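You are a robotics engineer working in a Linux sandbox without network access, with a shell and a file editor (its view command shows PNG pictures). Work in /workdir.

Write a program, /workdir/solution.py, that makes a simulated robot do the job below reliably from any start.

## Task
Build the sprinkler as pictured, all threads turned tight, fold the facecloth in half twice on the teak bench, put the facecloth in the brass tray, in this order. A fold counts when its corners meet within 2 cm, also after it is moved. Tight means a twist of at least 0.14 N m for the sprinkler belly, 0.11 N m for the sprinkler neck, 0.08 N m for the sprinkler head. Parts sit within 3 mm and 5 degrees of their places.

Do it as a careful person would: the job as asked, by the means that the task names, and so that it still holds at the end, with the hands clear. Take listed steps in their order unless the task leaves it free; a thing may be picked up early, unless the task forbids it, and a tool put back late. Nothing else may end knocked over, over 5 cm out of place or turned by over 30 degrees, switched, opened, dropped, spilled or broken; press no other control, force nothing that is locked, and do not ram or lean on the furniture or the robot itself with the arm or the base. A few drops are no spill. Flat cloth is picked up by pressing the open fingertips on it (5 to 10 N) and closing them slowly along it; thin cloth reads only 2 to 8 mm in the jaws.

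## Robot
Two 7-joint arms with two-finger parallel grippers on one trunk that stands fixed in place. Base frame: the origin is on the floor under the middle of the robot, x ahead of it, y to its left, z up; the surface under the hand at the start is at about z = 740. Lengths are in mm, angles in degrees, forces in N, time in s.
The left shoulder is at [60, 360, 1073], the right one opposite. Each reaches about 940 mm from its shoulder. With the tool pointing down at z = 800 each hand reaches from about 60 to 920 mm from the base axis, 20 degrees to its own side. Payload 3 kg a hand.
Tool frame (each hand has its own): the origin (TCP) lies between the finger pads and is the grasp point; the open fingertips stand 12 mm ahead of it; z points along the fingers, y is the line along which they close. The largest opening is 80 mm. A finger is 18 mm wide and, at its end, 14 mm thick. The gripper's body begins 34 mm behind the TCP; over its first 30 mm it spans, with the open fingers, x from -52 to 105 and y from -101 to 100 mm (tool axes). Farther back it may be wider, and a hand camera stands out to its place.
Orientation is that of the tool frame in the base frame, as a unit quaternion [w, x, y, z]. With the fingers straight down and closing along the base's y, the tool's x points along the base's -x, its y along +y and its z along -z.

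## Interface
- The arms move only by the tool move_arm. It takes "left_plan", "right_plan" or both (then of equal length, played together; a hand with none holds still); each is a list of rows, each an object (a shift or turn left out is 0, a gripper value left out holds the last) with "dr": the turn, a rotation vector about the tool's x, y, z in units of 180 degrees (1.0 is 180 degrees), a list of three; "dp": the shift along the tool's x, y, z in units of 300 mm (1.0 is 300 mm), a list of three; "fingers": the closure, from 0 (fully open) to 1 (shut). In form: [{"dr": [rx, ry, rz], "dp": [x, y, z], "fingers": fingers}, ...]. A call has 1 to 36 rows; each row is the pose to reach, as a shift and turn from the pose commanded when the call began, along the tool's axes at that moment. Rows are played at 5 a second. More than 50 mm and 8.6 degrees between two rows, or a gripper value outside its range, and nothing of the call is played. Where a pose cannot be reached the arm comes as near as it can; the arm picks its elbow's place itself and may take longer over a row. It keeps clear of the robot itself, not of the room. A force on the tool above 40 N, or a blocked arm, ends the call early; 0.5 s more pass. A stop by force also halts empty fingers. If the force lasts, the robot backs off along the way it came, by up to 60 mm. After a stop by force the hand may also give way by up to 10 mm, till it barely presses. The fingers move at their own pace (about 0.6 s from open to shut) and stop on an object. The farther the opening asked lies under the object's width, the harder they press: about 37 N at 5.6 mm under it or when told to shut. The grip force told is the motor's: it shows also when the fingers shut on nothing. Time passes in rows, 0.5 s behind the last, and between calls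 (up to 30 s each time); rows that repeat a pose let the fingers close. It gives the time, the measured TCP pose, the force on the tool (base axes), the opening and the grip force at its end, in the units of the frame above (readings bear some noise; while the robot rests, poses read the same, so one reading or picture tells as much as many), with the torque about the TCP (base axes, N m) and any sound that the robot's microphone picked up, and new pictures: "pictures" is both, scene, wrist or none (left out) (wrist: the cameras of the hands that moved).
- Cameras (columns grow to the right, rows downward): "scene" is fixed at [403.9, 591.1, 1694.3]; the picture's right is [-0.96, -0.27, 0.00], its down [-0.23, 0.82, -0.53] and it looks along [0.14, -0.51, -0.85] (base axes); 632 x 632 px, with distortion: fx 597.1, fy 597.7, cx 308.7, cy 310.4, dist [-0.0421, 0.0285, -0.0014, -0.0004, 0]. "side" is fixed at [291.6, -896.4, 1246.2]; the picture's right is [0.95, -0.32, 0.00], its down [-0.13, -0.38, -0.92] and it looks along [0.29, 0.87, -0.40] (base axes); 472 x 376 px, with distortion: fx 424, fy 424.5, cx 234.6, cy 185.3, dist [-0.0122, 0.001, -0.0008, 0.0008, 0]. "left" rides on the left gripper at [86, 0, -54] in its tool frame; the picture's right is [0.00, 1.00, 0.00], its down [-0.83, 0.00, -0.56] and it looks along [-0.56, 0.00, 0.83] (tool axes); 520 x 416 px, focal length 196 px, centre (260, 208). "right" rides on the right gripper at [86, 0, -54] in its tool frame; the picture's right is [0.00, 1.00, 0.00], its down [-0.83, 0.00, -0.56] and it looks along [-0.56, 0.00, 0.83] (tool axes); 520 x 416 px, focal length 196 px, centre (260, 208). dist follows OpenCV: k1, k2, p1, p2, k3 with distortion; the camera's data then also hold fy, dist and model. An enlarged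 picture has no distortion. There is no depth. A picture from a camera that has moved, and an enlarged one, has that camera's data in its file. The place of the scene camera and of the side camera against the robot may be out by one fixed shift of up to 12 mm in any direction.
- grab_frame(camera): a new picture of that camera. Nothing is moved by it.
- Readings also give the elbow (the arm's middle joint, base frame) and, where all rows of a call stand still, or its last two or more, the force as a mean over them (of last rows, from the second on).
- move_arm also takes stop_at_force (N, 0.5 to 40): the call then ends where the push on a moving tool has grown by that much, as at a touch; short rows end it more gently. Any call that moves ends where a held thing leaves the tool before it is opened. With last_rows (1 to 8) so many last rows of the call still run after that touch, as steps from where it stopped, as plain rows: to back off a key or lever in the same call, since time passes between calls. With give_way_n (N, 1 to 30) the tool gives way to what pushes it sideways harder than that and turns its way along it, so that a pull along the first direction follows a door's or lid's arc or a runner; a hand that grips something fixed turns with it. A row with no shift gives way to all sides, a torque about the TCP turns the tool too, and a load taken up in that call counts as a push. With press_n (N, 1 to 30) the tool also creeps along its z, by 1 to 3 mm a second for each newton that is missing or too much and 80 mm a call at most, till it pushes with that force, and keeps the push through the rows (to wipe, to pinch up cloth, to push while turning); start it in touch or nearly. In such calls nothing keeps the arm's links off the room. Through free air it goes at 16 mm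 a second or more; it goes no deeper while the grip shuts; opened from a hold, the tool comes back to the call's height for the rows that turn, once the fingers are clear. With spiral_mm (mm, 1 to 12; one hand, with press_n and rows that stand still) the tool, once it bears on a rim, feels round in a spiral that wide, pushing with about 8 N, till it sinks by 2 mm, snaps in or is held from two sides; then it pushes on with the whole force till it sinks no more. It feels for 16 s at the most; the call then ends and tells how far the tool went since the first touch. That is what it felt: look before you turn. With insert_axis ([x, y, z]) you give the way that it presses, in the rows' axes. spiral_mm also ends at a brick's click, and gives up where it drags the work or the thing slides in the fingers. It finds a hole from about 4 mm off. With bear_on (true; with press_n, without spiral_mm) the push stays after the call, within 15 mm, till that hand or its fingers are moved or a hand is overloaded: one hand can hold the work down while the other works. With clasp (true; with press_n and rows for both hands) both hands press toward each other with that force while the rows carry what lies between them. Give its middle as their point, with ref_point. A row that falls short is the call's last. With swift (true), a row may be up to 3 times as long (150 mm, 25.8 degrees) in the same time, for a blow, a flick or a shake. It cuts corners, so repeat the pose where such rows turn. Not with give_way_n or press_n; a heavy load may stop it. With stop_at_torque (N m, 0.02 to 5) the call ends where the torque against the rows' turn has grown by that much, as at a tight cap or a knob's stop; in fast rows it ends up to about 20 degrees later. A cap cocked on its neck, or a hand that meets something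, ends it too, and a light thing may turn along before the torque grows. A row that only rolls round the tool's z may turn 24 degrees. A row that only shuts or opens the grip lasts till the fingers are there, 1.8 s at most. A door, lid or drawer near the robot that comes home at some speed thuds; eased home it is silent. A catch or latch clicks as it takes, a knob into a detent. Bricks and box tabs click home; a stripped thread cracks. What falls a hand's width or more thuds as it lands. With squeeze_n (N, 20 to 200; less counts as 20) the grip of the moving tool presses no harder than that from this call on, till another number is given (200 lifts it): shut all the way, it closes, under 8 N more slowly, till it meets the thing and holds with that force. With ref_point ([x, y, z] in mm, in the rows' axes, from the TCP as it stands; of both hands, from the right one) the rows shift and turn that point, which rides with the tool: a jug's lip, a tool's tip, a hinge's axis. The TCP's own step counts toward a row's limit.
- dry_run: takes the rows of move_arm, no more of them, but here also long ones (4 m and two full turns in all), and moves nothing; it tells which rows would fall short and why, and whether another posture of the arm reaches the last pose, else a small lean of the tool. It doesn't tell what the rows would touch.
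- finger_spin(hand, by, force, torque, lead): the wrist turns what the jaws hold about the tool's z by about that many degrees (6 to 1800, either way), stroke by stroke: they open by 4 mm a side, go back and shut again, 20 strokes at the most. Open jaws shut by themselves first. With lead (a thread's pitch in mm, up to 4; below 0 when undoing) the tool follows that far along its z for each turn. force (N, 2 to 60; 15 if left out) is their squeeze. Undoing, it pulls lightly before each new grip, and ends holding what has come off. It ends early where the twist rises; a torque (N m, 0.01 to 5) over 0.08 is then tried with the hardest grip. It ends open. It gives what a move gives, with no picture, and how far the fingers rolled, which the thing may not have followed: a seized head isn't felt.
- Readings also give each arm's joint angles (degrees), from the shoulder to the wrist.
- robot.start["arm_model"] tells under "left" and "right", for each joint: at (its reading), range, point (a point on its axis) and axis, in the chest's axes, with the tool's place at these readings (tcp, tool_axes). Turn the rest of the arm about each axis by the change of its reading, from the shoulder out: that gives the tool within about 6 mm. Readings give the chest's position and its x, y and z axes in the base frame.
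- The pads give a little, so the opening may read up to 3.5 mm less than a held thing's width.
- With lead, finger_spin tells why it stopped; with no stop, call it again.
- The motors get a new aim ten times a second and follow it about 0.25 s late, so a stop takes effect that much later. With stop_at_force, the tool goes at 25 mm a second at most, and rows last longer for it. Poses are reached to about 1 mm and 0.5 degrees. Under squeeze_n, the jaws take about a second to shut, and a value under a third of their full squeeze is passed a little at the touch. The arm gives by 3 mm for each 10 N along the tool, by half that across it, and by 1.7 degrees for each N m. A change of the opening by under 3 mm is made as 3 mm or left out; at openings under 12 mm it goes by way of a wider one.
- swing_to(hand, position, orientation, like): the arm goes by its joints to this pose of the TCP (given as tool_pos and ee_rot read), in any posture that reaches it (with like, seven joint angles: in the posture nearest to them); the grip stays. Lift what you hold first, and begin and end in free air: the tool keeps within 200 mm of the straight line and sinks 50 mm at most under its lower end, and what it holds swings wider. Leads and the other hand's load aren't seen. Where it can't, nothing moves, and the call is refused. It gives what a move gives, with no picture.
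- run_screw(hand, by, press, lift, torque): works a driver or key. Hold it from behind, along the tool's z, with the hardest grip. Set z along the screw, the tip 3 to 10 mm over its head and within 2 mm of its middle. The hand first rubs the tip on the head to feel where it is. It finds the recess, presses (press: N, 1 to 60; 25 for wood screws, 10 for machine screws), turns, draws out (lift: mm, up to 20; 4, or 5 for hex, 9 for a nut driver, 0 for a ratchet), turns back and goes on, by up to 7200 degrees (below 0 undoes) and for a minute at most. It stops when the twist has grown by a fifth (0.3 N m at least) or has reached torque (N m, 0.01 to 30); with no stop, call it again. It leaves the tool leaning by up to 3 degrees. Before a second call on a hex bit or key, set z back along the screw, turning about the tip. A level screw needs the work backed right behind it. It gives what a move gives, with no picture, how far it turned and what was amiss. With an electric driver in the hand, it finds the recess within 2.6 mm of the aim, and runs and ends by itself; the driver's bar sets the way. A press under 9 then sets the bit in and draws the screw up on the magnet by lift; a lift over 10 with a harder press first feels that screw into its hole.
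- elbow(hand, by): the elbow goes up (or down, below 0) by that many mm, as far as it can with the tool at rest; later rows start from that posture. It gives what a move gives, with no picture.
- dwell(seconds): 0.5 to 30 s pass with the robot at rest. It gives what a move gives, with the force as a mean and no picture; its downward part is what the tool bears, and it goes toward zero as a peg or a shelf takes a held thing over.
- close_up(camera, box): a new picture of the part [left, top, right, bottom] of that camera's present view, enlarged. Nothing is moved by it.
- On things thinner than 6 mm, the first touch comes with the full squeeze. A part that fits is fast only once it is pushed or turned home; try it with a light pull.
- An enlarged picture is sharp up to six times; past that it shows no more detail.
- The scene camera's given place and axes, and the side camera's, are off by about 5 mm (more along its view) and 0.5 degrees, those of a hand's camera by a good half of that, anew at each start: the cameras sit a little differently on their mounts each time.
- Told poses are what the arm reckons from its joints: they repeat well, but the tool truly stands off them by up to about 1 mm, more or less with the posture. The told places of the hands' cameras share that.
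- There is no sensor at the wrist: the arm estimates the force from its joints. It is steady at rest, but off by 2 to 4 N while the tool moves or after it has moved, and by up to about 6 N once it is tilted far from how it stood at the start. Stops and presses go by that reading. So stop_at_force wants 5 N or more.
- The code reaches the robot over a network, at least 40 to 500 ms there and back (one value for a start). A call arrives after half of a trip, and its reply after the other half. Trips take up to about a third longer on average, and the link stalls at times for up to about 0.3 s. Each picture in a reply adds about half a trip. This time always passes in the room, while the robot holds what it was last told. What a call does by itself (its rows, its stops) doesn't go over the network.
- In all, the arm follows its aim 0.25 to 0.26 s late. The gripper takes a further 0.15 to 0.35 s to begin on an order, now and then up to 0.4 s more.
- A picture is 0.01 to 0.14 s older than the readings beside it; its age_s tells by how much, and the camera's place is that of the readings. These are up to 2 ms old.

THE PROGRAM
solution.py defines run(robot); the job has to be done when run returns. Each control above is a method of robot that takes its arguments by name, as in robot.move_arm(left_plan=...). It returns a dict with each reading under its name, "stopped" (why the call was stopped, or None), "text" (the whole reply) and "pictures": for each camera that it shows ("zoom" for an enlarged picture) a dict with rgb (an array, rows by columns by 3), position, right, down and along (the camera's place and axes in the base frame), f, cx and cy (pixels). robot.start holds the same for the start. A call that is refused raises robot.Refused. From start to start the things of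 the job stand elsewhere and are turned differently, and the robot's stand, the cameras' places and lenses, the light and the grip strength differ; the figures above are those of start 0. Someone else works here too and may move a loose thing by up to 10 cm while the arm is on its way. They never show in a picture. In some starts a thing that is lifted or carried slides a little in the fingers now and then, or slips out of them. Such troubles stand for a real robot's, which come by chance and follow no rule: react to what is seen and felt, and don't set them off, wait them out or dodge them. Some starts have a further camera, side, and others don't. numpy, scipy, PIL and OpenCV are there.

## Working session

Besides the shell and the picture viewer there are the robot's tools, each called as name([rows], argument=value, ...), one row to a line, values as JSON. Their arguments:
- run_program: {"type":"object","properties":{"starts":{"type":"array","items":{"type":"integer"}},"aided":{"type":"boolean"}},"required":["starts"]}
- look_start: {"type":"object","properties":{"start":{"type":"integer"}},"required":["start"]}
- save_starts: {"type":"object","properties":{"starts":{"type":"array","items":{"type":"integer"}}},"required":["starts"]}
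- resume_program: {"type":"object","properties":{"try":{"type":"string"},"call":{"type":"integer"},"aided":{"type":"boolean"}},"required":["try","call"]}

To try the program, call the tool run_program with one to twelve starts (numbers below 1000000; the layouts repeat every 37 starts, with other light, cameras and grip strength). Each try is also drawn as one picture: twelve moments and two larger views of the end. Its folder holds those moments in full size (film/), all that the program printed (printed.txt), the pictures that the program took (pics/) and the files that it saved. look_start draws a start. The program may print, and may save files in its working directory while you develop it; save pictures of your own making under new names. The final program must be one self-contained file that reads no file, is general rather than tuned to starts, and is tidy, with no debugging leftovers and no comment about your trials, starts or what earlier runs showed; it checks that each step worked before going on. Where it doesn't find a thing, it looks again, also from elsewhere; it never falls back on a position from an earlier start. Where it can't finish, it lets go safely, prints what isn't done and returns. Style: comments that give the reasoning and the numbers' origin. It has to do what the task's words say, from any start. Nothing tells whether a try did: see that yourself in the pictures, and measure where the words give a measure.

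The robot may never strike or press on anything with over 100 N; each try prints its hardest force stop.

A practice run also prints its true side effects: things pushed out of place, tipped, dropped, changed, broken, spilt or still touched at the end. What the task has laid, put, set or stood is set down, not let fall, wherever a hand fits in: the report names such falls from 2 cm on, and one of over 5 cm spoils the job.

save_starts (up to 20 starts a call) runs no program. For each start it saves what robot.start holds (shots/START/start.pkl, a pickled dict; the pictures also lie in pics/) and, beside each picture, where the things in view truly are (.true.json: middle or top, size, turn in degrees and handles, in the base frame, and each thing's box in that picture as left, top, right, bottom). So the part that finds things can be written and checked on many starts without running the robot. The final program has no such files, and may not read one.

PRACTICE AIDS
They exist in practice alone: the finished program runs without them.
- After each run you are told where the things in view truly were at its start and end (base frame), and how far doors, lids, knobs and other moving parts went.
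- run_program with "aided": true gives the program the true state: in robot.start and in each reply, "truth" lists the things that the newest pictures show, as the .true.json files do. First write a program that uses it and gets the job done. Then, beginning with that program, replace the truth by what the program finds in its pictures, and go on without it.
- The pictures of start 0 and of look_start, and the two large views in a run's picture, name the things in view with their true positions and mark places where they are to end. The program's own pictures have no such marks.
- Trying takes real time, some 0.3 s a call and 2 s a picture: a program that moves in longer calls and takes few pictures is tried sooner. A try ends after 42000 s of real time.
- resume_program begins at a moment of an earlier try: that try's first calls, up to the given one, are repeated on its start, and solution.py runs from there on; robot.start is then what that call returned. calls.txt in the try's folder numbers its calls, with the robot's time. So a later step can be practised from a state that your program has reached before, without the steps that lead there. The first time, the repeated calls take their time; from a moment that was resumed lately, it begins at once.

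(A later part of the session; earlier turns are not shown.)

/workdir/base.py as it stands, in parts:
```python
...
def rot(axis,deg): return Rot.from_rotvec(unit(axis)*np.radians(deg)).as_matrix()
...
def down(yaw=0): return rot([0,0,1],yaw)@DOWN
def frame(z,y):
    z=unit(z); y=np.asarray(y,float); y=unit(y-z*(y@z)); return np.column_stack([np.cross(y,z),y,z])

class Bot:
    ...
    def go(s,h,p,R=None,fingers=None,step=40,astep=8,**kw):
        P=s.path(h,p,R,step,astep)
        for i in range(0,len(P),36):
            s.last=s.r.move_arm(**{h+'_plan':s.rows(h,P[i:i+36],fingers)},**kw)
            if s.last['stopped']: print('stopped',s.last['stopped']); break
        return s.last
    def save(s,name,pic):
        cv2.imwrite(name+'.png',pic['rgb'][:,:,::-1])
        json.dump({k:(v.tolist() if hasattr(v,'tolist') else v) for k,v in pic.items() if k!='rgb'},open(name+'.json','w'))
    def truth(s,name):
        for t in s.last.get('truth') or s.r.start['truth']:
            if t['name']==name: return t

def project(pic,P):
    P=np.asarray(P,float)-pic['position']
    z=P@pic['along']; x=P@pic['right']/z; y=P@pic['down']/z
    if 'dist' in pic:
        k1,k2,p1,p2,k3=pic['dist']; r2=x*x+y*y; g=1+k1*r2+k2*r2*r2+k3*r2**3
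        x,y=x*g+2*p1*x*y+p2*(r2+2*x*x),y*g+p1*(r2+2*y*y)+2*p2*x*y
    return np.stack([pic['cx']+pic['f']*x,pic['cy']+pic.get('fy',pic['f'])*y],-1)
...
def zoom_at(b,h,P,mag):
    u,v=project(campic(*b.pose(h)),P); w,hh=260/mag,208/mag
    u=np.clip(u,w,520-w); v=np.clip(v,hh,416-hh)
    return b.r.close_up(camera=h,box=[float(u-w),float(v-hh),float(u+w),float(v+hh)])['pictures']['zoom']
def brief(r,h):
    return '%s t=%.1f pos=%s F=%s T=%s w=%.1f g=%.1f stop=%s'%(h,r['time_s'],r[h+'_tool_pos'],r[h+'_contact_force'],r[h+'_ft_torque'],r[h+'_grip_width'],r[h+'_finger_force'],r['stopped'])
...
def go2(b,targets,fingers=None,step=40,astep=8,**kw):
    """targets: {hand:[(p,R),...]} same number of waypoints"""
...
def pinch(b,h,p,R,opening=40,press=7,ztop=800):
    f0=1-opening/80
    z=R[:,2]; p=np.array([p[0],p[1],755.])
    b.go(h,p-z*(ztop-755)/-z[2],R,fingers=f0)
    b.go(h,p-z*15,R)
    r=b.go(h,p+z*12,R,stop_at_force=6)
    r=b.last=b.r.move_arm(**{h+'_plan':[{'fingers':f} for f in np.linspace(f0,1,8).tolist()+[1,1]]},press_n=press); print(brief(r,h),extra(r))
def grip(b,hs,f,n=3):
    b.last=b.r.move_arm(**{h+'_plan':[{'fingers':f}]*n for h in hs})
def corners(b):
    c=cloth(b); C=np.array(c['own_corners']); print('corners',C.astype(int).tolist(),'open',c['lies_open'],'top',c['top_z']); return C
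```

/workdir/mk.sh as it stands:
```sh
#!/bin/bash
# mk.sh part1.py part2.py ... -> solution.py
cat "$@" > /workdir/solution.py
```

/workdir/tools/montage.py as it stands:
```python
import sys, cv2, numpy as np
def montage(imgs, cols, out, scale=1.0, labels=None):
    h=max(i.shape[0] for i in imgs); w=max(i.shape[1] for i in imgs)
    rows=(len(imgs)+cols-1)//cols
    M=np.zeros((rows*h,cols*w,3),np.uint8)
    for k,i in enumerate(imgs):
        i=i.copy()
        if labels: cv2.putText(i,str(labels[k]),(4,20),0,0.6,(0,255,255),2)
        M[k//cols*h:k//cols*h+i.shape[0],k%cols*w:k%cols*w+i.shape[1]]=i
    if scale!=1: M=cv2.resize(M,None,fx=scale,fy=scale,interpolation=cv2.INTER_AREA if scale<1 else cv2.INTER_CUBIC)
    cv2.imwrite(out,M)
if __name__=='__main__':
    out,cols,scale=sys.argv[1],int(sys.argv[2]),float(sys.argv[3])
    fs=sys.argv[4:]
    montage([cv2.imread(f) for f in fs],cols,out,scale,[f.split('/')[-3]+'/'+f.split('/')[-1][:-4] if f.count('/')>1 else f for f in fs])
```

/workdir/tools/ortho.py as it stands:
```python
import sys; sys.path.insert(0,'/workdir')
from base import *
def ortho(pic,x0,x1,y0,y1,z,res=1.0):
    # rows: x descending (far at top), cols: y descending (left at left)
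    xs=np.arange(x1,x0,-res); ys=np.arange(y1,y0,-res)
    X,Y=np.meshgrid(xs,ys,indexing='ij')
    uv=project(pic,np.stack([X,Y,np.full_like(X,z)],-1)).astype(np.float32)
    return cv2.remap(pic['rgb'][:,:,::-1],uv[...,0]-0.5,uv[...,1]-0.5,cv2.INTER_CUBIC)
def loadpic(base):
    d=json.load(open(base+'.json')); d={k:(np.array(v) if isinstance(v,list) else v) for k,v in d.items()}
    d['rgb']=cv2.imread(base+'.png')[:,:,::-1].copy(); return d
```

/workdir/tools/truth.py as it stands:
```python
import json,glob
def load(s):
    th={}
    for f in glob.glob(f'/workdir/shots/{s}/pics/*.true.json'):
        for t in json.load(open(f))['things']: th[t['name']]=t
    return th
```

run_program(starts=[1,3,5,10], aided=true)

```text
start 1: the program ran to its end; ended at 28 s after 14 calls; force stops 1, the hardest at 40 N; side effects: none; picture: runs/006_start1/film.png
truly, at the start (base frame, mm): sprinkler foot middle [551.0, 244.0, 769.0], turned -90.0 degrees; sieve thimble middle [470.0, 436.0, 749.0], turned -124.0 degrees; petal collar middle [455.0, 320.0, 755.0], turned 81.0 degrees; sprinkler belly middle [651.0, 331.0, 776.0], turned -99.0 degrees; sprinkler neck middle [541.0, 331.0, 761.0], turned -41.0 degrees; sprinkler head middle [443.0, 373.0, 763.0], turned 63.0 degrees; facecloth middle [606.0, -326.0, 760.0], its own corners [[594.0, -219.0, 769.0], [684.0, -247.0, 743.0], [668.0, -283.0, 749.0], [483.0, -332.0, 747.0]], 28% lying open; teak bench top [733.0, 178.0, 740.0], turned -90.0 degrees; towel tray top [532.0, 71.0, 744.0], turned -89.0 degrees; sprinkler board middle [531.0, 306.0, 745.0], turned -90.0 degrees; brass tray middle [532.0, 71.0, 749.0], turned -89.0 degrees; sprinkler leaflet middle [878.0, 155.0, 873.0],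 turned -99.0 degrees
truly, at the end (base frame, mm): sprinkler foot middle [551.0, 244.0, 769.0], turned -90.0 degrees; sieve thimble middle [470.0, 436.0, 749.0], turned -124.0 degrees; petal collar middle [455.0, 320.0, 755.0], turned 81.0 degrees; sprinkler belly middle [651.0, 331.0, 776.0], turned -99.0 degrees; sprinkler neck middle [541.0, 331.0, 761.0], turned -41.0 degrees; sprinkler head middle [443.0, 373.0, 763.0], turned 63.0 degrees; facecloth middle [652.0, -242.0, 749.0], its own corners [[567.0, -173.0, 743.0], [786.0, -64.0, 743.0], [742.0, -226.0, 749.0], [508.0, -353.0, 760.0]], 59% lying open; teak bench top [733.0, 178.0, 740.0], turned -90.0 degrees; towel tray top [532.0, 71.0, 744.0], turned -89.0 degrees; sprinkler board middle [531.0, 306.0, 745.0], turned -90.0 degrees; brass tray middle [532.0, 71.0, 749.0], turned -89.0 degrees; sprinkler leaflet middle [883.0, 157.0, 873.0], turned -98.0 degrees
[[ 594. -219.  769.]
 [ 684. -247.  743.]
 [ 668. -283.  749.]
 [ 483. -332.  747.]]
stopped stopped in row 1 (right hand): the force on the tool changed by as much as was asked; the commanded pose now lies on the row's line, as far along as the tool got
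right t=13.9 pos=[667.5, -257.8, 756.6] F=[-1.9, -2.3, 7.1] T=[0.02, 0.16, -0.14] w=5.2 g=7.1 stop=None []
corners [[564, -190, 746], [682, -255, 882], [679, -271, 774], [484, -334, 748]] open 0.3 top 899.0
corners [[567, -173, 742], [783, -88, 775], [741, -226, 749], [508, -356, 760]] open 0.56 top 792.0
stopped stopped in row 2 (right hand): the force on the tool passed its limit at 40 N (the readings are from after the stop); the commanded pose is now the measured one
corners [[567, -173, 743], [786, -64, 743], [742, -226, 749], [508, -353, 760]] open 0.59 top 777.0

start 3: the program ran to its end; ended at 28 s after 14 calls; force stops 0; side effects: none; picture: runs/006_start3/film.png
truly, at the start (base frame, mm): sprinkler foot middle [574.0, 222.0, 769.0], turned 83.0 degrees; sieve thimble middle [436.0, 353.0, 762.0], turned -24.0 degrees; petal collar middle [395.0, 175.0, 751.0], turned -55.0 degrees; sprinkler belly middle [660.0, 301.0, 776.0], turned -102.0 degrees; sprinkler neck middle [514.0, 320.0, 761.0], turned -154.0 degrees; sprinkler head middle [405.0, 266.0, 763.0], turned -143.0 degrees; facecloth middle [720.0, -393.0, 761.0], its own corners [[650.0, -307.0, 765.0], [737.0, -280.0, 743.0], [749.0, -327.0, 748.0], [624.0, -464.0, 745.0]], 27% lying open; teak bench top [733.0, 128.0, 740.0], turned -90.0 degrees; towel tray top [544.0, -35.0, 744.0], turned -72.0 degrees; sprinkler board middle [550.0, 270.0, 745.0], turned -89.0 degrees; brass tray middle [544.0, -35.0, 749.0], turned -72.0 degrees; sprinkler leaflet middle [862.0, 198.0, 873.0], turned -86.0 degrees
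truly, at the end (base frame, mm): sprinkler foot middle [574.0, 222.0, 769.0], turned 83.0 degrees; sieve thimble middle [436.0, 353.0, 762.0], turned -24.0 degrees; petal collar middle [395.0, 175.0, 751.0], turned -55.0 degrees; sprinkler belly middle [660.0, 301.0, 776.0], turned -102.0 degrees; sprinkler neck middle [514.0, 320.0, 761.0], turned -154.0 degrees; sprinkler head middle [405.0, 266.0, 763.0], turned -143.0 degrees; facecloth middle [744.0, -358.0, 756.0], its own corners [[666.0, -274.0, 777.0], [842.0, -177.0, 743.0], [808.0, -315.0, 773.0], [625.0, -464.0, 747.0]], 48% lying open; teak bench top [733.0, 128.0, 740.0], turned -90.0 degrees; towel tray top [544.0, -35.0, 744.0], turned -72.0 degrees; sprinkler board middle [550.0, 270.0, 745.0], turned -89.0 degrees; brass tray middle [544.0, -35.0, 749.0], turned -72.0 degrees; sprinkler leaflet middle [862.0, 198.0, 873.0], turned -86.0 degrees
[[ 650. -307.  765.]
 [ 737. -280.  743.]
 [ 749. -327.  748.]
 [ 624. -464.  745.]]
stopped stopped in row 1 (right hand): the force on the tool changed by as much as was asked; the commanded pose now lies on the row's line, as far along as the tool got
right t=14.9 pos=[720.3, -290.7, 757.6] F=[-0.9, 0.3, 7.4] T=[-0.32, -0.01, 0.1] w=6.5 g=3.4 stop=None []
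corners [[618, -298, 752], [729, -289, 883], [774, -327, 809], [624, -464, 746]] open 0.32 top 894.0
corners [[662, -278, 776], [831, -193, 775], [809, -315, 776], [625, -464, 747]] open 0.46 top 792.0
corners [[666, -274, 777], [842, -177, 743], [808, -315, 773], [625, -464, 747]] open 0.48 top 792.0

start 5: the program ran to its end; ended at 26 s after 14 calls; force stops 1, the hardest at 45 N; side effects: none; picture: runs/006_start5/film.png
truly, at the start (base frame, mm): sprinkler foot middle [505.0, 362.0, 769.0], turned -36.0 degrees; sieve thimble middle [390.0, 397.0, 762.0], turned -58.0 degrees; petal collar middle [365.0, 320.0, 755.0], turned 34.0 degrees; sprinkler belly middle [569.0, 269.0, 776.0], turned 14.0 degrees; sprinkler neck middle [384.0, 253.0, 761.0], turned 13.0 degrees; sprinkler head middle [302.0, 299.0, 763.0], turned -170.0 degrees; facecloth middle [597.0, -373.0, 760.0], its own corners [[558.0, -281.0, 775.0], [651.0, -269.0, 743.0], [641.0, -330.0, 765.0], [481.0, -411.0, 747.0]], 30% lying open; teak bench top [633.0, 178.0, 740.0], turned -90.0 degrees; towel tray top [452.0, 57.0, 744.0], turned -87.0 degrees; sprinkler leaflet middle [764.0, 133.0, 873.0], turned -81.0 degrees; sprinkler board middle [438.0, 307.0, 745.0], turned -90.0 degrees; brass tray middle [452.0, 57.0, 749.0], turned -87.0 degrees
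truly, at the end (base frame, mm): sprinkler foot middle [505.0, 362.0, 769.0], turned -36.0 degrees; sieve thimble middle [390.0, 397.0, 762.0], turned -58.0 degrees; petal collar middle [365.0, 320.0, 755.0], turned 34.0 degrees; sprinkler belly middle [569.0, 269.0, 776.0], turned 14.0 degrees; sprinkler neck middle [384.0, 253.0, 761.0], turned 13.0 degrees; sprinkler head middle [302.0, 299.0, 763.0], turned -170.0 degrees; facecloth middle [644.0, -272.0, 751.0], its own corners [[508.0, -141.0, 745.0], [746.0, -76.0, 743.0], [704.0, -250.0, 749.0], [523.0, -426.0, 754.0]], 60% lying open; teak bench top [633.0, 178.0, 740.0], turned -90.0 degrees; towel tray top [452.0, 57.0, 744.0], turned -87.0 degrees; sprinkler leaflet middle [779.0, 153.0, 873.0], turned -80.0 degrees; sprinkler board middle [438.0, 307.0, 745.0], turned -90.0 degrees; brass tray middle [452.0, 57.0, 749.0], turned -87.0 degrees
[[ 558. -281.  775.]
 [ 651. -269.  743.]
 [ 641. -330.  765.]
 [ 481. -411.  747.]]
stopped stopped in row 1 (right hand): the force on the tool changed by as much as was asked; the commanded pose now lies on the row's line, as far along as the tool got
right t=13.8 pos=[634.5, -280.0, 755.1] F=[1.1, -3.6, 7.2] T=[0.28, 0.21, 0.03] w=6.4 g=6.2 stop=None []
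corners [[494, -239, 744], [646, -276, 885], [660, -323, 784], [481, -411, 748]] open 0.36 top 897.0
corners [[508, -143, 745], [747, -100, 782], [704, -250, 749], [523, -426, 754]] open 0.58 top 793.0
stopped stopped in row 2 (right hand): the force on the tool passed its limit at 45 N (the readings are from after the stop); the commanded pose is now the measured one
corners [[508, -141, 745], [746, -76, 743], [704, -250, 749], [523, -426, 754]] open 0.6 top 786.0

start 10: the program ran to its end; ended at 28 s after 14 calls; force stops 2, the hardest at 43 N; side effects: none; picture: runs/006_start10/film.png
truly, at the start (base frame, mm): sprinkler foot middle [508.0, 195.0, 769.0], turned -90.0 degrees; sieve thimble middle [374.0, 358.0, 762.0], turned 14.0 degrees; petal collar middle [423.0, 178.0, 755.0], turned 12.0 degrees; sprinkler belly middle [605.0, 258.0, 776.0], turned 52.0 degrees; sprinkler neck middle [510.0, 294.0, 761.0], turned -36.0 degrees; sprinkler head middle [374.0, 280.0, 763.0], turned -147.0 degrees; facecloth middle [660.0, -343.0, 761.0], its own corners [[595.0, -261.0, 769.0], [679.0, -233.0, 743.0], [692.0, -277.0, 746.0], [563.0, -405.0, 745.0]], 27% lying open; teak bench top [683.0, 128.0, 740.0], turned -90.0 degrees; towel tray top [525.0, -38.0, 744.0], turned -89.0 degrees; sprinkler board middle [488.0, 257.0, 745.0], turned -90.0 degrees; brass tray middle [525.0, -38.0, 749.0], turned -89.0 degrees; sprinkler leaflet middle [797.0, 40.0, 873.0], turned -95.0 degrees
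truly, at the end (base frame, mm): sprinkler foot middle [508.0, 195.0, 769.0], turned -90.0 degrees; sieve thimble middle [374.0, 358.0, 762.0], turned 14.0 degrees; petal collar middle [423.0, 178.0, 755.0], turned 12.0 degrees; sprinkler belly middle [605.0, 258.0, 776.0], turned 52.0 degrees; sprinkler neck middle [510.0, 294.0, 761.0], turned -36.0 degrees; sprinkler head middle [374.0, 280.0, 763.0], turned -147.0 degrees; facecloth middle [671.0, -326.0, 759.0], its own corners [[584.0, -243.0, 774.0], [771.0, -178.0, 747.0], [736.0, -278.0, 791.0], [563.0, -406.0, 746.0]], 40% lying open; teak bench top [683.0, 128.0, 740.0], turned -90.0 degrees; towel tray top [525.0, -38.0, 744.0], turned -89.0 degrees; sprinkler board middle [488.0, 257.0, 745.0], turned -90.0 degrees; brass tray middle [525.0, -38.0, 749.0], turned -89.0 degrees; sprinkler leaflet middle [814.0, 57.0, 873.0], turned -93.0 degrees
[[ 595. -261.  769.]
 [ 679. -233.  743.]
 [ 692. -277.  746.]
 [ 563. -405.  745.]]
stopped stopped in row 1 (right hand): the force on the tool changed by as much as was asked; the commanded pose now lies on the row's line, as far along as the tool got
right t=15.8 pos=[663.0, -244.3, 756.3] F=[-1.2, -0.8, 7.2] T=[-0.1, 0.08, -0.01] w=5.9 g=5.1 stop=None []
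corners [[561, -245, 762], [675, -241, 883], [731, -274, 797], [563, -406, 746]] open 0.31 top 894.0
stopped stopped in row 8 (right hand): the force on the tool passed its limit at 43 N (the readings are from after the stop); the commanded pose is now the measured one
corners [[584, -242, 774], [758, -204, 805], [742, -287, 794], [563, -406, 746]] open 0.38 top 816.0
stopped stopped in row 2 (right hand): the force on the tool passed its limit at 40 N (the readings are from after the stop); the commanded pose is now the measured one
corners [[584, -243, 774], [771, -178, 747], [736, -278, 791], [563, -406, 746]] open 0.4 top 794.0
```

```bash
cd /workdir; python3 tools/montage.py v/a.png 4 1 $(for d in $(ls -d runs/* | tail -4); do ls $d/pics/*right.png | tail -1; done)
```

```text
(no output)
```

View /workdir/v/a.png

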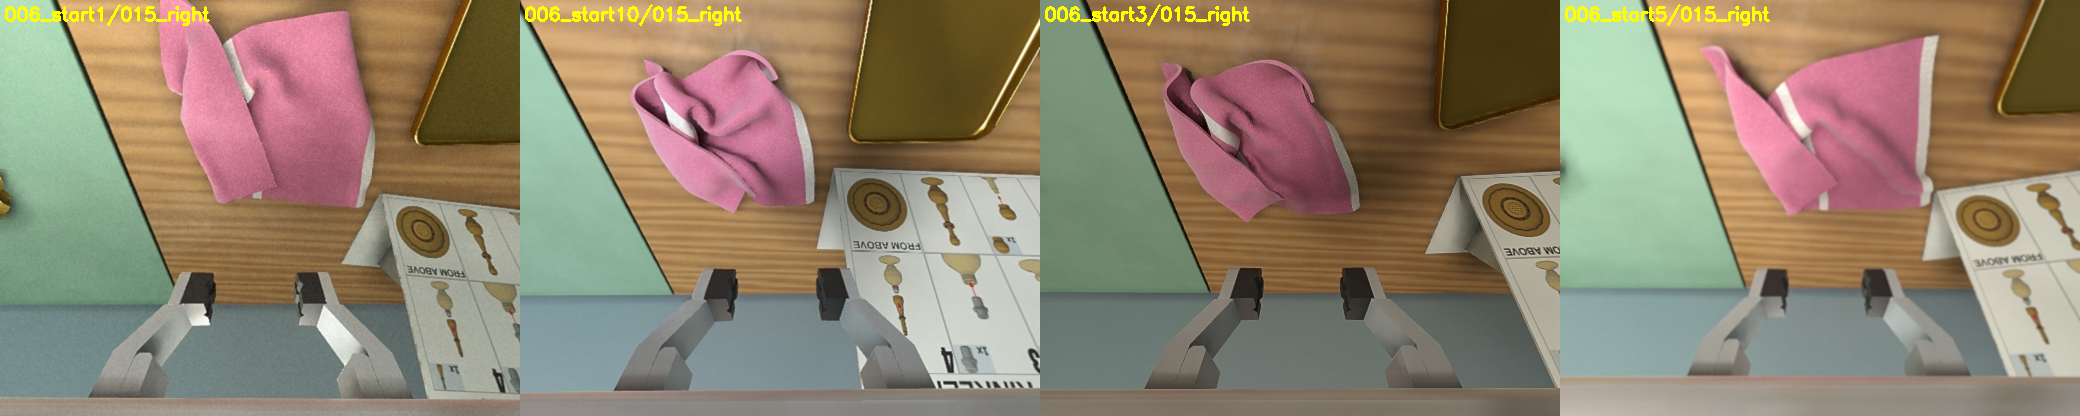

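```bash
cd /workdir
cat >> base.py <<'E'
import builtins
def print(*a):
    with open('log.txt','a') as f: builtins.print(*a,file=f)
E
cat > e1.py <<'E'

def run(robot):
    b=Bot(robot); h='right'
    T={t['name']:t for t in robot.start['truth']}
    C=np.array(T['facecloth']['own_corners'])
    tray=np.array(T['brass tray']['centre']); yL=tray[1]-160; x0=T['teak bench']['top'][0]-390
    cen=np.array(T['facecloth']['centre'])
    d=C[1]-cen; a=np.degrees(np.arctan2(d[1],d[0]))-50   # hem direction
    Rz=rot([0,0,1],a)
    p=C[1]+Rz@np.array([-13,-12,0])
    R=down(a)
    b.go(h,[p[0],p[1],900],R,fingers=0.5)
    pinch(b,h,p,R)
    grip(b,[h],1)
    b.go(h,[cen[0],cen[1],1000],R,step=25)
    P=np.array([x0+170,yL-120,1240])
    b.go(h,P,down(0),step=25)
    robot.dwell(seconds=2)
    C=corners(b); print('rel',(C-P).astype(int).tolist(), b.last['right_grip_width'])
    b.save('h_own',robot.grab_frame(camera='right')['pictures']['right'])
    Rl=frame([0,-1,-0.1],[-1,0,0])
    b.go('left',P+[0,200,-150],Rl); print(brief(b.last,'left'))
    for k,yaw in enumerate((0,-90,90)):
        b.go(h,P,down(yaw),astep=6); robot.dwell(seconds=2)
        b.save('h_%d'%k,zoom_at(b,'left',P-[0,0,230],1.25))
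        C=corners(b); print('rel',((C-P)@rot([0,0,1],yaw)).astype(int).tolist())
E
./mk.sh base.py e1.py
```

```text
(no output)
```

run_program(starts=[2,4,7,12,16,28], aided=true)

```text
start 2: the program ran to its end; ended at 52 s after 24 calls; force stops 0; side effects: face towel is still touched; picture: runs/007_start2/film.png
truly, at the start (base frame, mm): sprinkler foot middle [518.0, 261.0, 769.0], turned 10.0 degrees; sieve thimble middle [394.0, 394.0, 762.0], turned 51.0 degrees; petal collar middle [397.0, 349.0, 755.0], turned -93.0 degrees; sprinkler belly middle [638.0, 362.0, 786.0], turned -90.0 degrees; sprinkler neck middle [660.0, 236.0, 761.0], turned -8.0 degrees; sprinkler head middle [472.0, 376.0, 763.0], turned -154.0 degrees; facecloth middle [687.0, -294.0, 759.0], its own corners [[634.0, -196.0, 760.0], [725.0, -187.0, 743.0], [728.0, -241.0, 753.0], [582.0, -333.0, 750.0]], 28% lying open; teak bench top [733.0, 178.0, 740.0], turned -90.0 degrees; towel tray top [535.0, 10.0, 744.0], turned -75.0 degrees; sprinkler board middle [538.0, 307.0, 745.0], turned -90.0 degrees; brass tray middle [535.0, 10.0, 749.0], turned -75.0 degrees
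truly, at the end (base frame, mm): sprinkler foot middle [518.0, 261.0, 769.0], turned 10.0 degrees; sieve thimble middle [394.0, 394.0, 762.0], turned 51.0 degrees; petal collar middle [397.0, 349.0, 755.0], turned -93.0 degrees; sprinkler belly middle [638.0, 362.0, 786.0], turned -90.0 degrees; sprinkler neck middle [660.0, 236.0, 761.0], turned -8.0 degrees; sprinkler head middle [472.0, 376.0, 763.0], turned -154.0 degrees; facecloth middle [518.0, -282.0, 1000.0], its own corners [[503.0, -249.0, 1001.0], [512.0, -261.0, 1228.0], [405.0, -304.0, 879.0], [583.0, -270.0, 771.0]], 16% lying open; teak bench top [733.0, 178.0, 740.0], turned -90.0 degrees; towel tray top [535.0, 10.0, 744.0], turned -75.0 degrees; brass tray middle [535.0, 10.0, 749.0], turned -75.0 degrees

start 4: the program ran to its end; ended at 49 s after 24 calls; force stops 0; side effects: face towel is still touched; picture: runs/007_start4/film.png
truly, at the start (base frame, mm): sprinkler foot middle [492.0, 117.0, 769.0], turned -73.0 degrees; sieve thimble middle [352.0, 147.0, 752.0], turned -178.0 degrees; petal collar middle [316.0, 86.0, 745.0], turned -83.0 degrees; sprinkler belly middle [499.0, 199.0, 776.0], turned -107.0 degrees; sprinkler neck middle [566.0, 136.0, 761.0], turned 146.0 degrees; sprinkler head middle [383.0, 317.0, 755.0], turned 179.0 degrees; facecloth middle [583.0, -523.0, 760.0], its own corners [[561.0, -424.0, 773.0], [649.0, -425.0, 743.0], [645.0, -484.0, 747.0], [464.0, -555.0, 746.0]], 29% lying open; teak bench top [683.0, 28.0, 740.0], turned -90.0 degrees; towel tray top [462.0, -83.0, 744.0], turned -91.0 degrees; sprinkler board middle [509.0, 153.0, 745.0], turned -89.0 degrees; brass tray middle [462.0, -83.0, 749.0], turned -91.0 degrees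; sprinkler leaflet middle [817.0, 83.0, 873.0], turned -84.0 degrees
truly, at the end (base frame, mm): sprinkler foot middle [492.0, 117.0, 769.0], turned -73.0 degrees; sieve thimble middle [352.0, 147.0, 752.0], turned -178.0 degrees; petal collar middle [316.0, 86.0, 745.0], turned -83.0 degrees; sprinkler belly middle [499.0, 199.0, 776.0], turned -107.0 degrees; sprinkler neck middle [566.0, 136.0, 761.0], turned 146.0 degrees; sprinkler head middle [383.0, 317.0, 755.0], turned 179.0 degrees; facecloth middle [466.0, -375.0, 999.0], its own corners [[399.0, -363.0, 1009.0], [462.0, -353.0, 1230.0], [342.0, -367.0, 881.0], [530.0, -363.0, 769.0]], 18% lying open; teak bench top [683.0, 28.0, 740.0], turned -90.0 degrees; towel tray top [462.0, -83.0, 744.0], turned -91.0 degrees; brass tray middle [462.0, -83.0, 749.0], turned -91.0 degrees

start 7: the program ran to its end; ended at 47 s after 24 calls; force stops 0; side effects: face towel is still touched; picture: runs/007_start7/film.png
truly, at the start (base frame, mm): sprinkler foot middle [630.0, 219.0, 769.0], turned -180.0 degrees; sieve thimble middle [385.0, 373.0, 762.0], turned 128.0 degrees; petal collar middle [467.0, 228.0, 755.0], turned -49.0 degrees; sprinkler belly middle [616.0, 307.0, 776.0], turned -50.0 degrees; sprinkler neck middle [540.0, 267.0, 761.0], turned -30.0 degrees; sprinkler head middle [459.0, 294.0, 763.0], turned 160.0 degrees; facecloth middle [685.0, -406.0, 760.0], its own corners [[686.0, -300.0, 769.0], [771.0, -332.0, 743.0], [745.0, -379.0, 750.0], [567.0, -401.0, 746.0]], 28% lying open; teak bench top [733.0, 128.0, 740.0], turned -90.0 degrees; towel tray top [499.0, 25.0, 744.0], turned -86.0 degrees; sprinkler board middle [532.0, 278.0, 745.0], turned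 -87.0 degrees; brass tray middle [499.0, 25.0, 749.0], turned -86.0 degrees; sprinkler leaflet middle [868.0, 131.0, 873.0], turned -101.0 degrees
truly, at the end (base frame, mm): sprinkler foot middle [630.0, 219.0, 769.0], turned -180.0 degrees; sieve thimble middle [385.0, 373.0, 762.0], turned 128.0 degrees; petal collar middle [467.0, 228.0, 755.0], turned -49.0 degrees; sprinkler belly middle [616.0, 307.0, 776.0], turned -50.0 degrees; sprinkler neck middle [540.0, 267.0, 761.0], turned -30.0 degrees; sprinkler head middle [459.0, 294.0, 763.0], turned 160.0 degrees; facecloth middle [517.0, -268.0, 999.0], its own corners [[443.0, -249.0, 1006.0], [512.0, -246.0, 1229.0], [399.0, -238.0, 879.0], [582.0, -261.0, 769.0]], 17% lying open; teak bench top [733.0, 128.0, 740.0], turned -90.0 degrees; towel tray top [499.0, 25.0, 744.0], turned -86.0 degrees; brass tray middle [499.0, 25.0, 749.0], turned -86.0 degrees

start 12: the program ran to its end; ended at 51 s after 24 calls; force stops 0; side effects: face towel is still touched; picture: runs/007_start12/film.png
truly, at the start (base frame, mm): sprinkler foot middle [460.0, 154.0, 769.0], turned 162.0 degrees; sieve thimble middle [349.0, 272.0, 762.0], turned -113.0 degrees; petal collar middle [545.0, 327.0, 750.0], turned 149.0 degrees; sprinkler belly middle [597.0, 175.0, 776.0], turned 95.0 degrees; sprinkler neck middle [449.0, 240.0, 761.0], turned -167.0 degrees; sprinkler head middle [343.0, 118.0, 763.0], turned 119.0 degrees; facecloth middle [591.0, -431.0, 761.0], its own corners [[513.0, -338.0, 764.0], [612.0, -318.0, 743.0], [612.0, -373.0, 750.0], [495.0, -483.0, 743.0]], 28% lying open; teak bench top [683.0, 78.0, 740.0], turned -90.0 degrees; towel tray top [496.0, -64.0, 744.0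], turned -81.0 degrees; sprinkler board middle [488.0, 207.0, 745.0], turned -90.0 degrees; brass tray middle [496.0, -64.0, 749.0], turned -81.0 degrees; sprinkler leaflet middle [827.0, 47.0, 873.0], turned -98.0 degrees
truly, at the end (base frame, mm): sprinkler foot middle [460.0, 154.0, 769.0], turned 162.0 degrees; sieve thimble middle [349.0, 272.0, 762.0], turned -113.0 degrees; petal collar middle [545.0, 327.0, 750.0], turned 149.0 degrees; sprinkler belly middle [597.0, 175.0, 776.0], turned 95.0 degrees; sprinkler neck middle [449.0, 240.0, 761.0], turned -167.0 degrees; sprinkler head middle [343.0, 118.0, 763.0], turned 119.0 degrees; facecloth middle [478.0, -341.0, 1000.0], its own corners [[458.0, -411.0, 1009.0], [449.0, -344.0, 1232.0], [430.0, -454.0, 879.0], [473.0, -274.0, 770.0]], 17% lying open; teak bench top [683.0, 78.0, 740.0], turned -90.0 degrees; towel tray top [496.0, -64.0, 744.0], turned -81.0 degrees; brass tray middle [496.0, -64.0, 749.0], turned -81.0 degrees

start 16: the program ran to its end; ended at 50 s after 24 calls; force stops 0; side effects: face towel is still touched; picture: runs/007_start16/film.png
truly, at the start (base frame, mm): sprinkler foot middle [445.0, 194.0, 769.0], turned -90.0 degrees; sieve thimble middle [354.0, 310.0, 762.0], turned -123.0 degrees; petal collar middle [349.0, 164.0, 755.0], turned -148.0 degrees; sprinkler belly middle [471.0, 320.0, 776.0], turned 66.0 degrees; sprinkler neck middle [515.0, 213.0, 765.0], turned -154.0 degrees; sprinkler head middle [278.0, 408.0, 753.0], turned 52.0 degrees; facecloth middle [566.0, -425.0, 760.0], its own corners [[510.0, -325.0, 763.0], [603.0, -316.0, 743.0], [597.0, -358.0, 751.0], [468.0, -459.0, 743.0]], 28% lying open; teak bench top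 [633.0, 128.0, 740.0], turned -90.0 degrees; towel tray top [457.0, -3.0, 744.0], turned -95.0 degrees; sprinkler leaflet middle [772.0, 159.0, 873.0], turned -100.0 degrees; brass tray middle [457.0, -3.0, 749.0], turned -95.0 degrees; sprinkler board middle [424.0, 256.0, 745.0], turned -90.0 degrees
truly, at the end (base frame, mm): sprinkler foot middle [445.0, 194.0, 769.0], turned -90.0 degrees; sieve thimble middle [354.0, 310.0, 762.0], turned -123.0 degrees; petal collar middle [349.0, 164.0, 755.0], turned -148.0 degrees; sprinkler belly middle [471.0, 320.0, 776.0], turned 66.0 degrees; sprinkler neck middle [515.0, 213.0, 765.0], turned -154.0 degrees; sprinkler head middle [278.0, 408.0, 753.0], turned 52.0 degrees; facecloth middle [412.0, -296.0, 994.0], its own corners [[352.0, -243.0, 998.0], [412.0, -276.0, 1226.0], [323.0, -300.0, 873.0], [468.0, -307.0, 762.0]], 17% lying open; teak bench top [633.0, 128.0, 740.0], turned -90.0 degrees; towel tray top [457.0, -3.0, 744.0], turned -95.0 degrees; brass tray middle [457.0, -3.0, 749.0], turned -95.0 degrees

start 28: the program ran to its end; ended at 52 s after 24 calls; force stops 0; side effects: face towel is still touched; picture: runs/007_start28/film.png
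truly, at the start (base frame, mm): sprinkler foot middle [608.0, 149.0, 769.0], turned -88.0 degrees; sieve thimble middle [441.0, 326.0, 752.0], turned 93.0 degrees; petal collar middle [500.0, 202.0, 755.0], turned 129.0 degrees; sprinkler belly middle [706.0, 241.0, 776.0], turned -84.0 degrees; sprinkler neck middle [602.0, 255.0, 761.0], turned 78.0 degrees; sprinkler head middle [527.0, 62.0, 753.0], turned 100.0 degrees; facecloth middle [663.0, -466.0, 762.0], its own corners [[642.0, -361.0, 770.0], [731.0, -375.0, 743.0], [721.0, -416.0, 749.0], [546.0, -491.0, 748.0]], 26% lying open; teak bench top [783.0, 78.0, 740.0], turned -90.0 degrees; towel tray top [603.0, -103.0, 744.0], turned -104.0 degrees; sprinkler board middle [586.0, 211.0, 745.0], turned -88.0 degrees; brass tray middle [603.0, -103.0, 749.0], turned -104.0 degrees; sprinkler leaflet middle [904.0, 132.0, 873.0], turned -94.0 degrees
truly, at the end (base frame, mm): sprinkler foot middle [608.0, 149.0, 769.0], turned -88.0 degrees; sieve thimble middle [441.0, 326.0, 752.0], turned 93.0 degrees; petal collar middle [500.0, 202.0, 755.0], turned 129.0 degrees; sprinkler belly middle [706.0, 241.0, 776.0], turned -84.0 degrees; sprinkler neck middle [602.0, 255.0, 761.0], turned 78.0 degrees; sprinkler head middle [527.0, 62.0, 753.0], turned 100.0 degrees; facecloth middle [566.0, -393.0, 998.0], its own corners [[485.0, -377.0, 1008.0], [562.0, -373.0, 1227.0], [478.0, -347.0, 873.0], [620.0, -360.0, 771.0]], 15% lying open; teak bench top [783.0, 78.0, 740.0], turned -90.0 degrees; towel tray top [603.0, -103.0, 744.0], turned -104.0 degrees; brass tray middle [603.0, -103.0, 749.0], turned -104.0 degrees
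```

```bash
cd /workdir; for d in $(ls -d runs/* | tail -6); do echo $d; grep -E "rel|left t" $d/log.txt; done;  python3 tools/montage.py v/a.png 4 0.8 $(for d in $(ls -d runs/* | tail -6); do ls $d/h_*.png; done)
```

```text
runs/007_start12
rel [[7, 69, -231], [12, 0, -12], [16, 102, -365], [-2, -80, -469]] 6.2
left t=29.9 pos=[464.1, -143.8, 1089.6] F=[1.2, -1.3, 1.0] T=[0.53, -0.18, 0.04] w=80.0 g=0.1 stop=None
rel [[6, 72, -229], [12, 0, -11], [12, 106, -363], [-5, -73, -469]]
rel [[11, 66, -232], [13, 0, -10], [30, 104, -364], [-15, -72, -471]]
rel [[-67, 4, -231], [0, 14, -8], [-111, 32, -361], [72, -8, -470]]
runs/007_start16
rel [[24, 74, -227], [11, 1, -14], [-23, 85, -368], [-10, -78, -470]] 5.5
left t=28.2 pos=[412.4, -82.5, 1090.0] F=[3.7, 2.1, -0.4] T=[-0.2, -0.23, -0.05] w=80.1 g=0.0 stop=None
rel [[22, 86, -223], [11, 2, -15], [-16, 102, -364], [-18, -67, -471]]
rel [[21, 87, -228], [13, 0, -14], [-1, 109, -363], [-16, -69, -474]]
rel [[39, 60, -242], [7, 1, -14], [-18, 89, -367], [-22, -56, -478]]
runs/007_start2
rel [[10, -3, -234], [12, 0, -13], [-2, 89, -368], [-49, -60, -466]] 4.1
left t=27.0 pos=[512.2, -69.9, 1090.2] F=[0.3, 1.0, 5.7] T=[0.53, 0.29, -0.13] w=79.9 g=0.2 stop=None
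rel [[11, -2, -234], [12, 0, -13], [-8, 85, -370], [-37, -66, -466]]
rel [[18, 0, -237], [13, 0, -13], [-26, 98, -364], [-19, -69, -467]]
rel [[20, 11, -238], [9, 1, -12], [-34, 108, -361], [1, -69, -469]]
runs/007_start28
rel [[2, 64, -226], [12, 1, -14], [-3, 90, -368], [8, -69, -463]] 4.9
left t=29.6 pos=[562.4, -182.7, 1091.1] F=[-2.0, 0.0, -1.9] T=[0.2, -0.19, 0.24] w=80.0 g=0.1 stop=None
rel [[9, 62, -226], [12, 1, -14], [10, 88, -368], [-8, -64, -464]]
rel [[-2, 76, -231], [12, 0, -14], [32, 78, -368], [22, -57, -468]]
rel [[8, 77, -232], [10, 1, -13], [40, 74, -369], [22, -56, -469]]
runs/007_start4
rel [[-5, 44, -233], [10, 1, -12], [-17, 92, -365], [-11, -76, -466]] 5.2
left t=27.8 pos=[463.2, -162.4, 1090.1] F=[-0.8, 1.4, 1.8] T=[0.7, -0.19, 0.12] w=80.0 g=0.1 stop=None
rel [[-3, 48, -232], [9, 1, -12], [-13, 100, -364], [-9, -72, -467]]
rel [[-1, 46, -231], [11, 0, -11], [-15, 108, -361], [-12, -71, -468]]
rel [[-2, 65, -231], [10, 1, -10], [-6, 122, -358], [3, -67, -471]]
runs/007_start7
rel [[-11, 71, -228], [11, 0, -12], [-5, 123, -357], [23, -76, -466]] 5.6
left t=27.3 pos=[512.5, -54.5, 1089.6] F=[-2.6, 2.3, -0.4] T=[0.02, 0.03, 0.22] w=80.0 g=0.1 stop=None
rel [[-7, 67, -229], [11, 0, -12], [-2, 119, -359], [9, -72, -468]]
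rel [[-4, 63, -229], [11, 0, -12], [0, 120, -359], [-1, -69, -469]]
rel [[5, 70, -234], [9, 1, -11], [18, 114, -361], [-4, -70, -471]]
```

View /workdir/v/a.png

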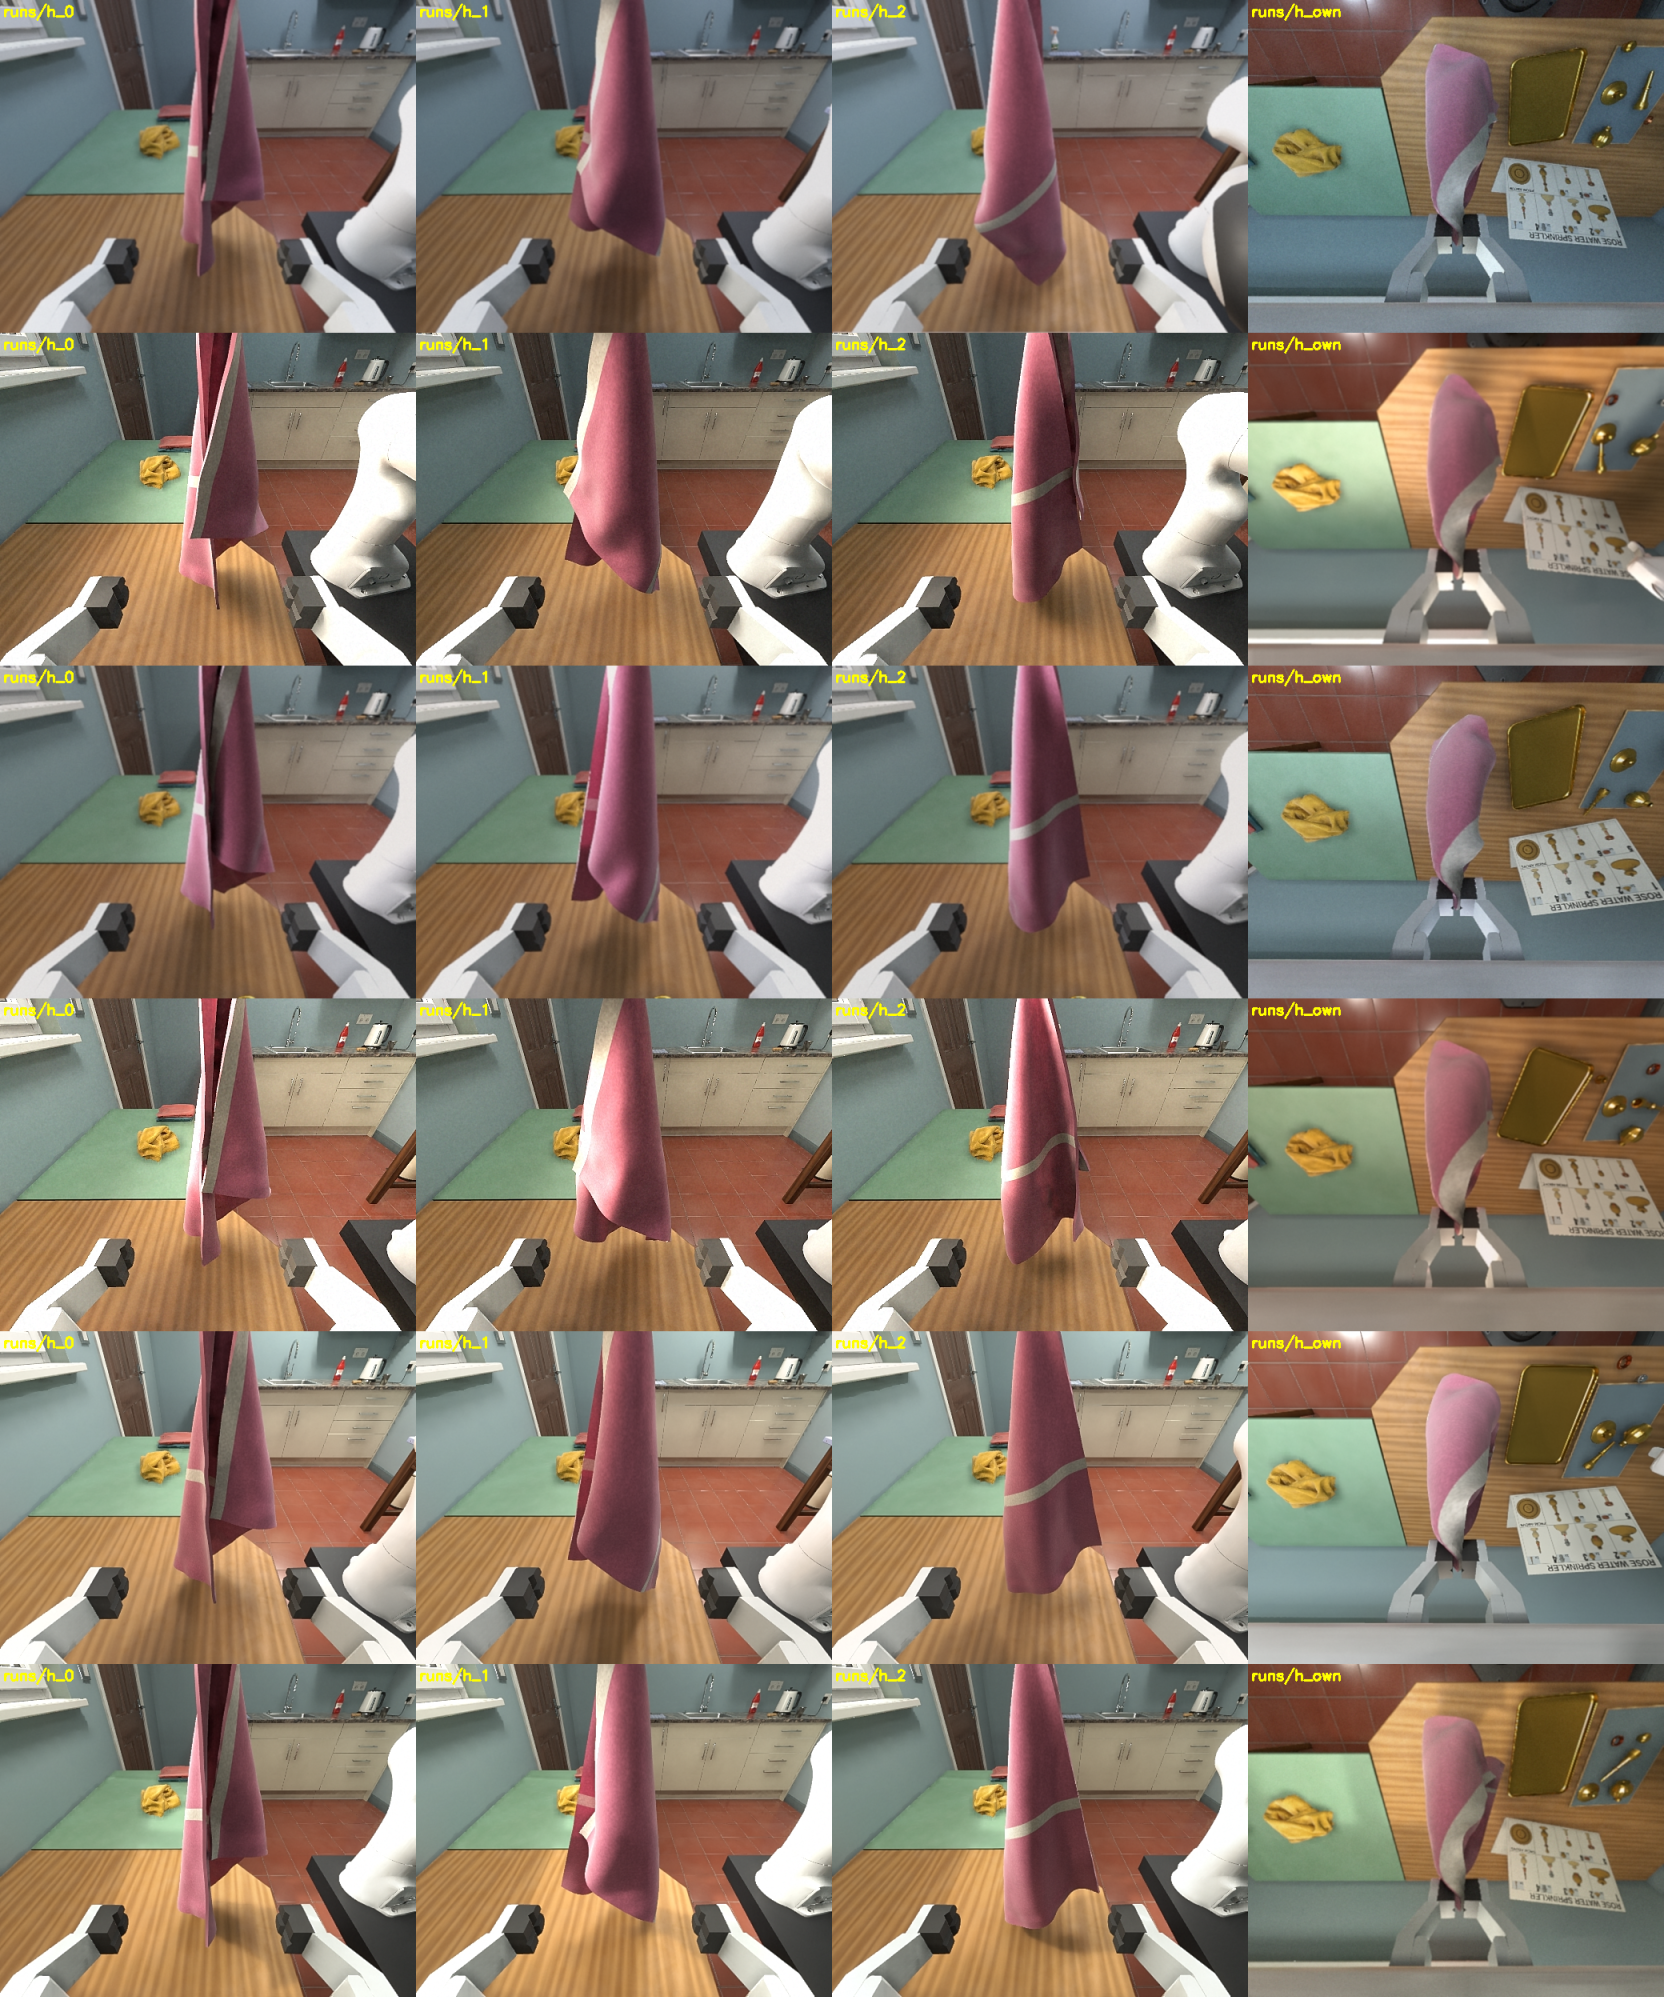

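```bash
cd /workdir; cat > e1.py <<'E'

def run(robot):
    b=Bot(robot); h='right'
    T={t['name']:t for t in robot.start['truth']}
    C=np.array(T['facecloth']['own_corners'])
    tray=np.array(T['brass tray']['centre']); yL=tray[1]-130; x0=T['teak bench']['top'][0]-390; yR=T['teak bench']['top'][1]-647
    cen=np.array(T['facecloth']['centre'])
    d=C[1]-cen; a=np.degrees(np.arctan2(d[1],d[0]))-50   # hem direction
    Rz=rot([0,0,1],a)
    p=C[1]+Rz@np.array([-13,-12,0])
    R=down(a)
    b.go(h,[p[0],p[1],900],R,fingers=0.5)
    pinch(b,h,p,R)
    grip(b,[h],1)
    b.go(h,[cen[0],cen[1],1000],R,step=25)
    yc=(yL+yR)/2
    P=np.array([x0+120,yc,1240])
    b.go('left',[x0+150,yc+330,1100],down(-90))
    for k,yaw in enumerate((-90,0,90,180)):
        if yaw==180: b.go(h,P,down(90),step=25)
        b.go(h,P,down(yaw),step=25,astep=6)
        robot.dwell(seconds=1)
        C=corners(b); print('rel',((C-P)@rot([0,0,1],yaw)).astype(int).tolist())
        go2(b,{h:[(P+[0,0,-20],None),(P+[400,0,-400],None),(P+[430,0,-460],None)]},step=20)
        C=corners(b)
        pic=robot.grab_frame(camera='left')['pictures']['left']
        xs=np.arange(x0+620,x0,-1.5); ys=np.arange(yc+220,yc-220,-1.5)
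        X,Y=np.meshgrid(xs,ys,indexing='ij')
        uv=project(pic,np.stack([X,Y,np.full_like(X,745)],-1)).astype(np.float32)
        im=cv2.remap(pic['rgb'][:,:,::-1],uv[...,0]-0.5,uv[...,1]-0.5,cv2.INTER_CUBIC)
        for j,q in enumerate(C):
            u=(int((yc+220-q[1])/1.5),int((x0+620-q[0])/1.5)); cv2.circle(im,u,2,(255,0,0),-1); cv2.putText(im,str(j),u,0,0.5,(255,255,0),1)
        cv2.imwrite('o_%d.png'%k,im)
        b.go(h,P+[100,0,0],None,step=25)
E
./mk.sh base.py e1.py
```

```text
(no output)
```

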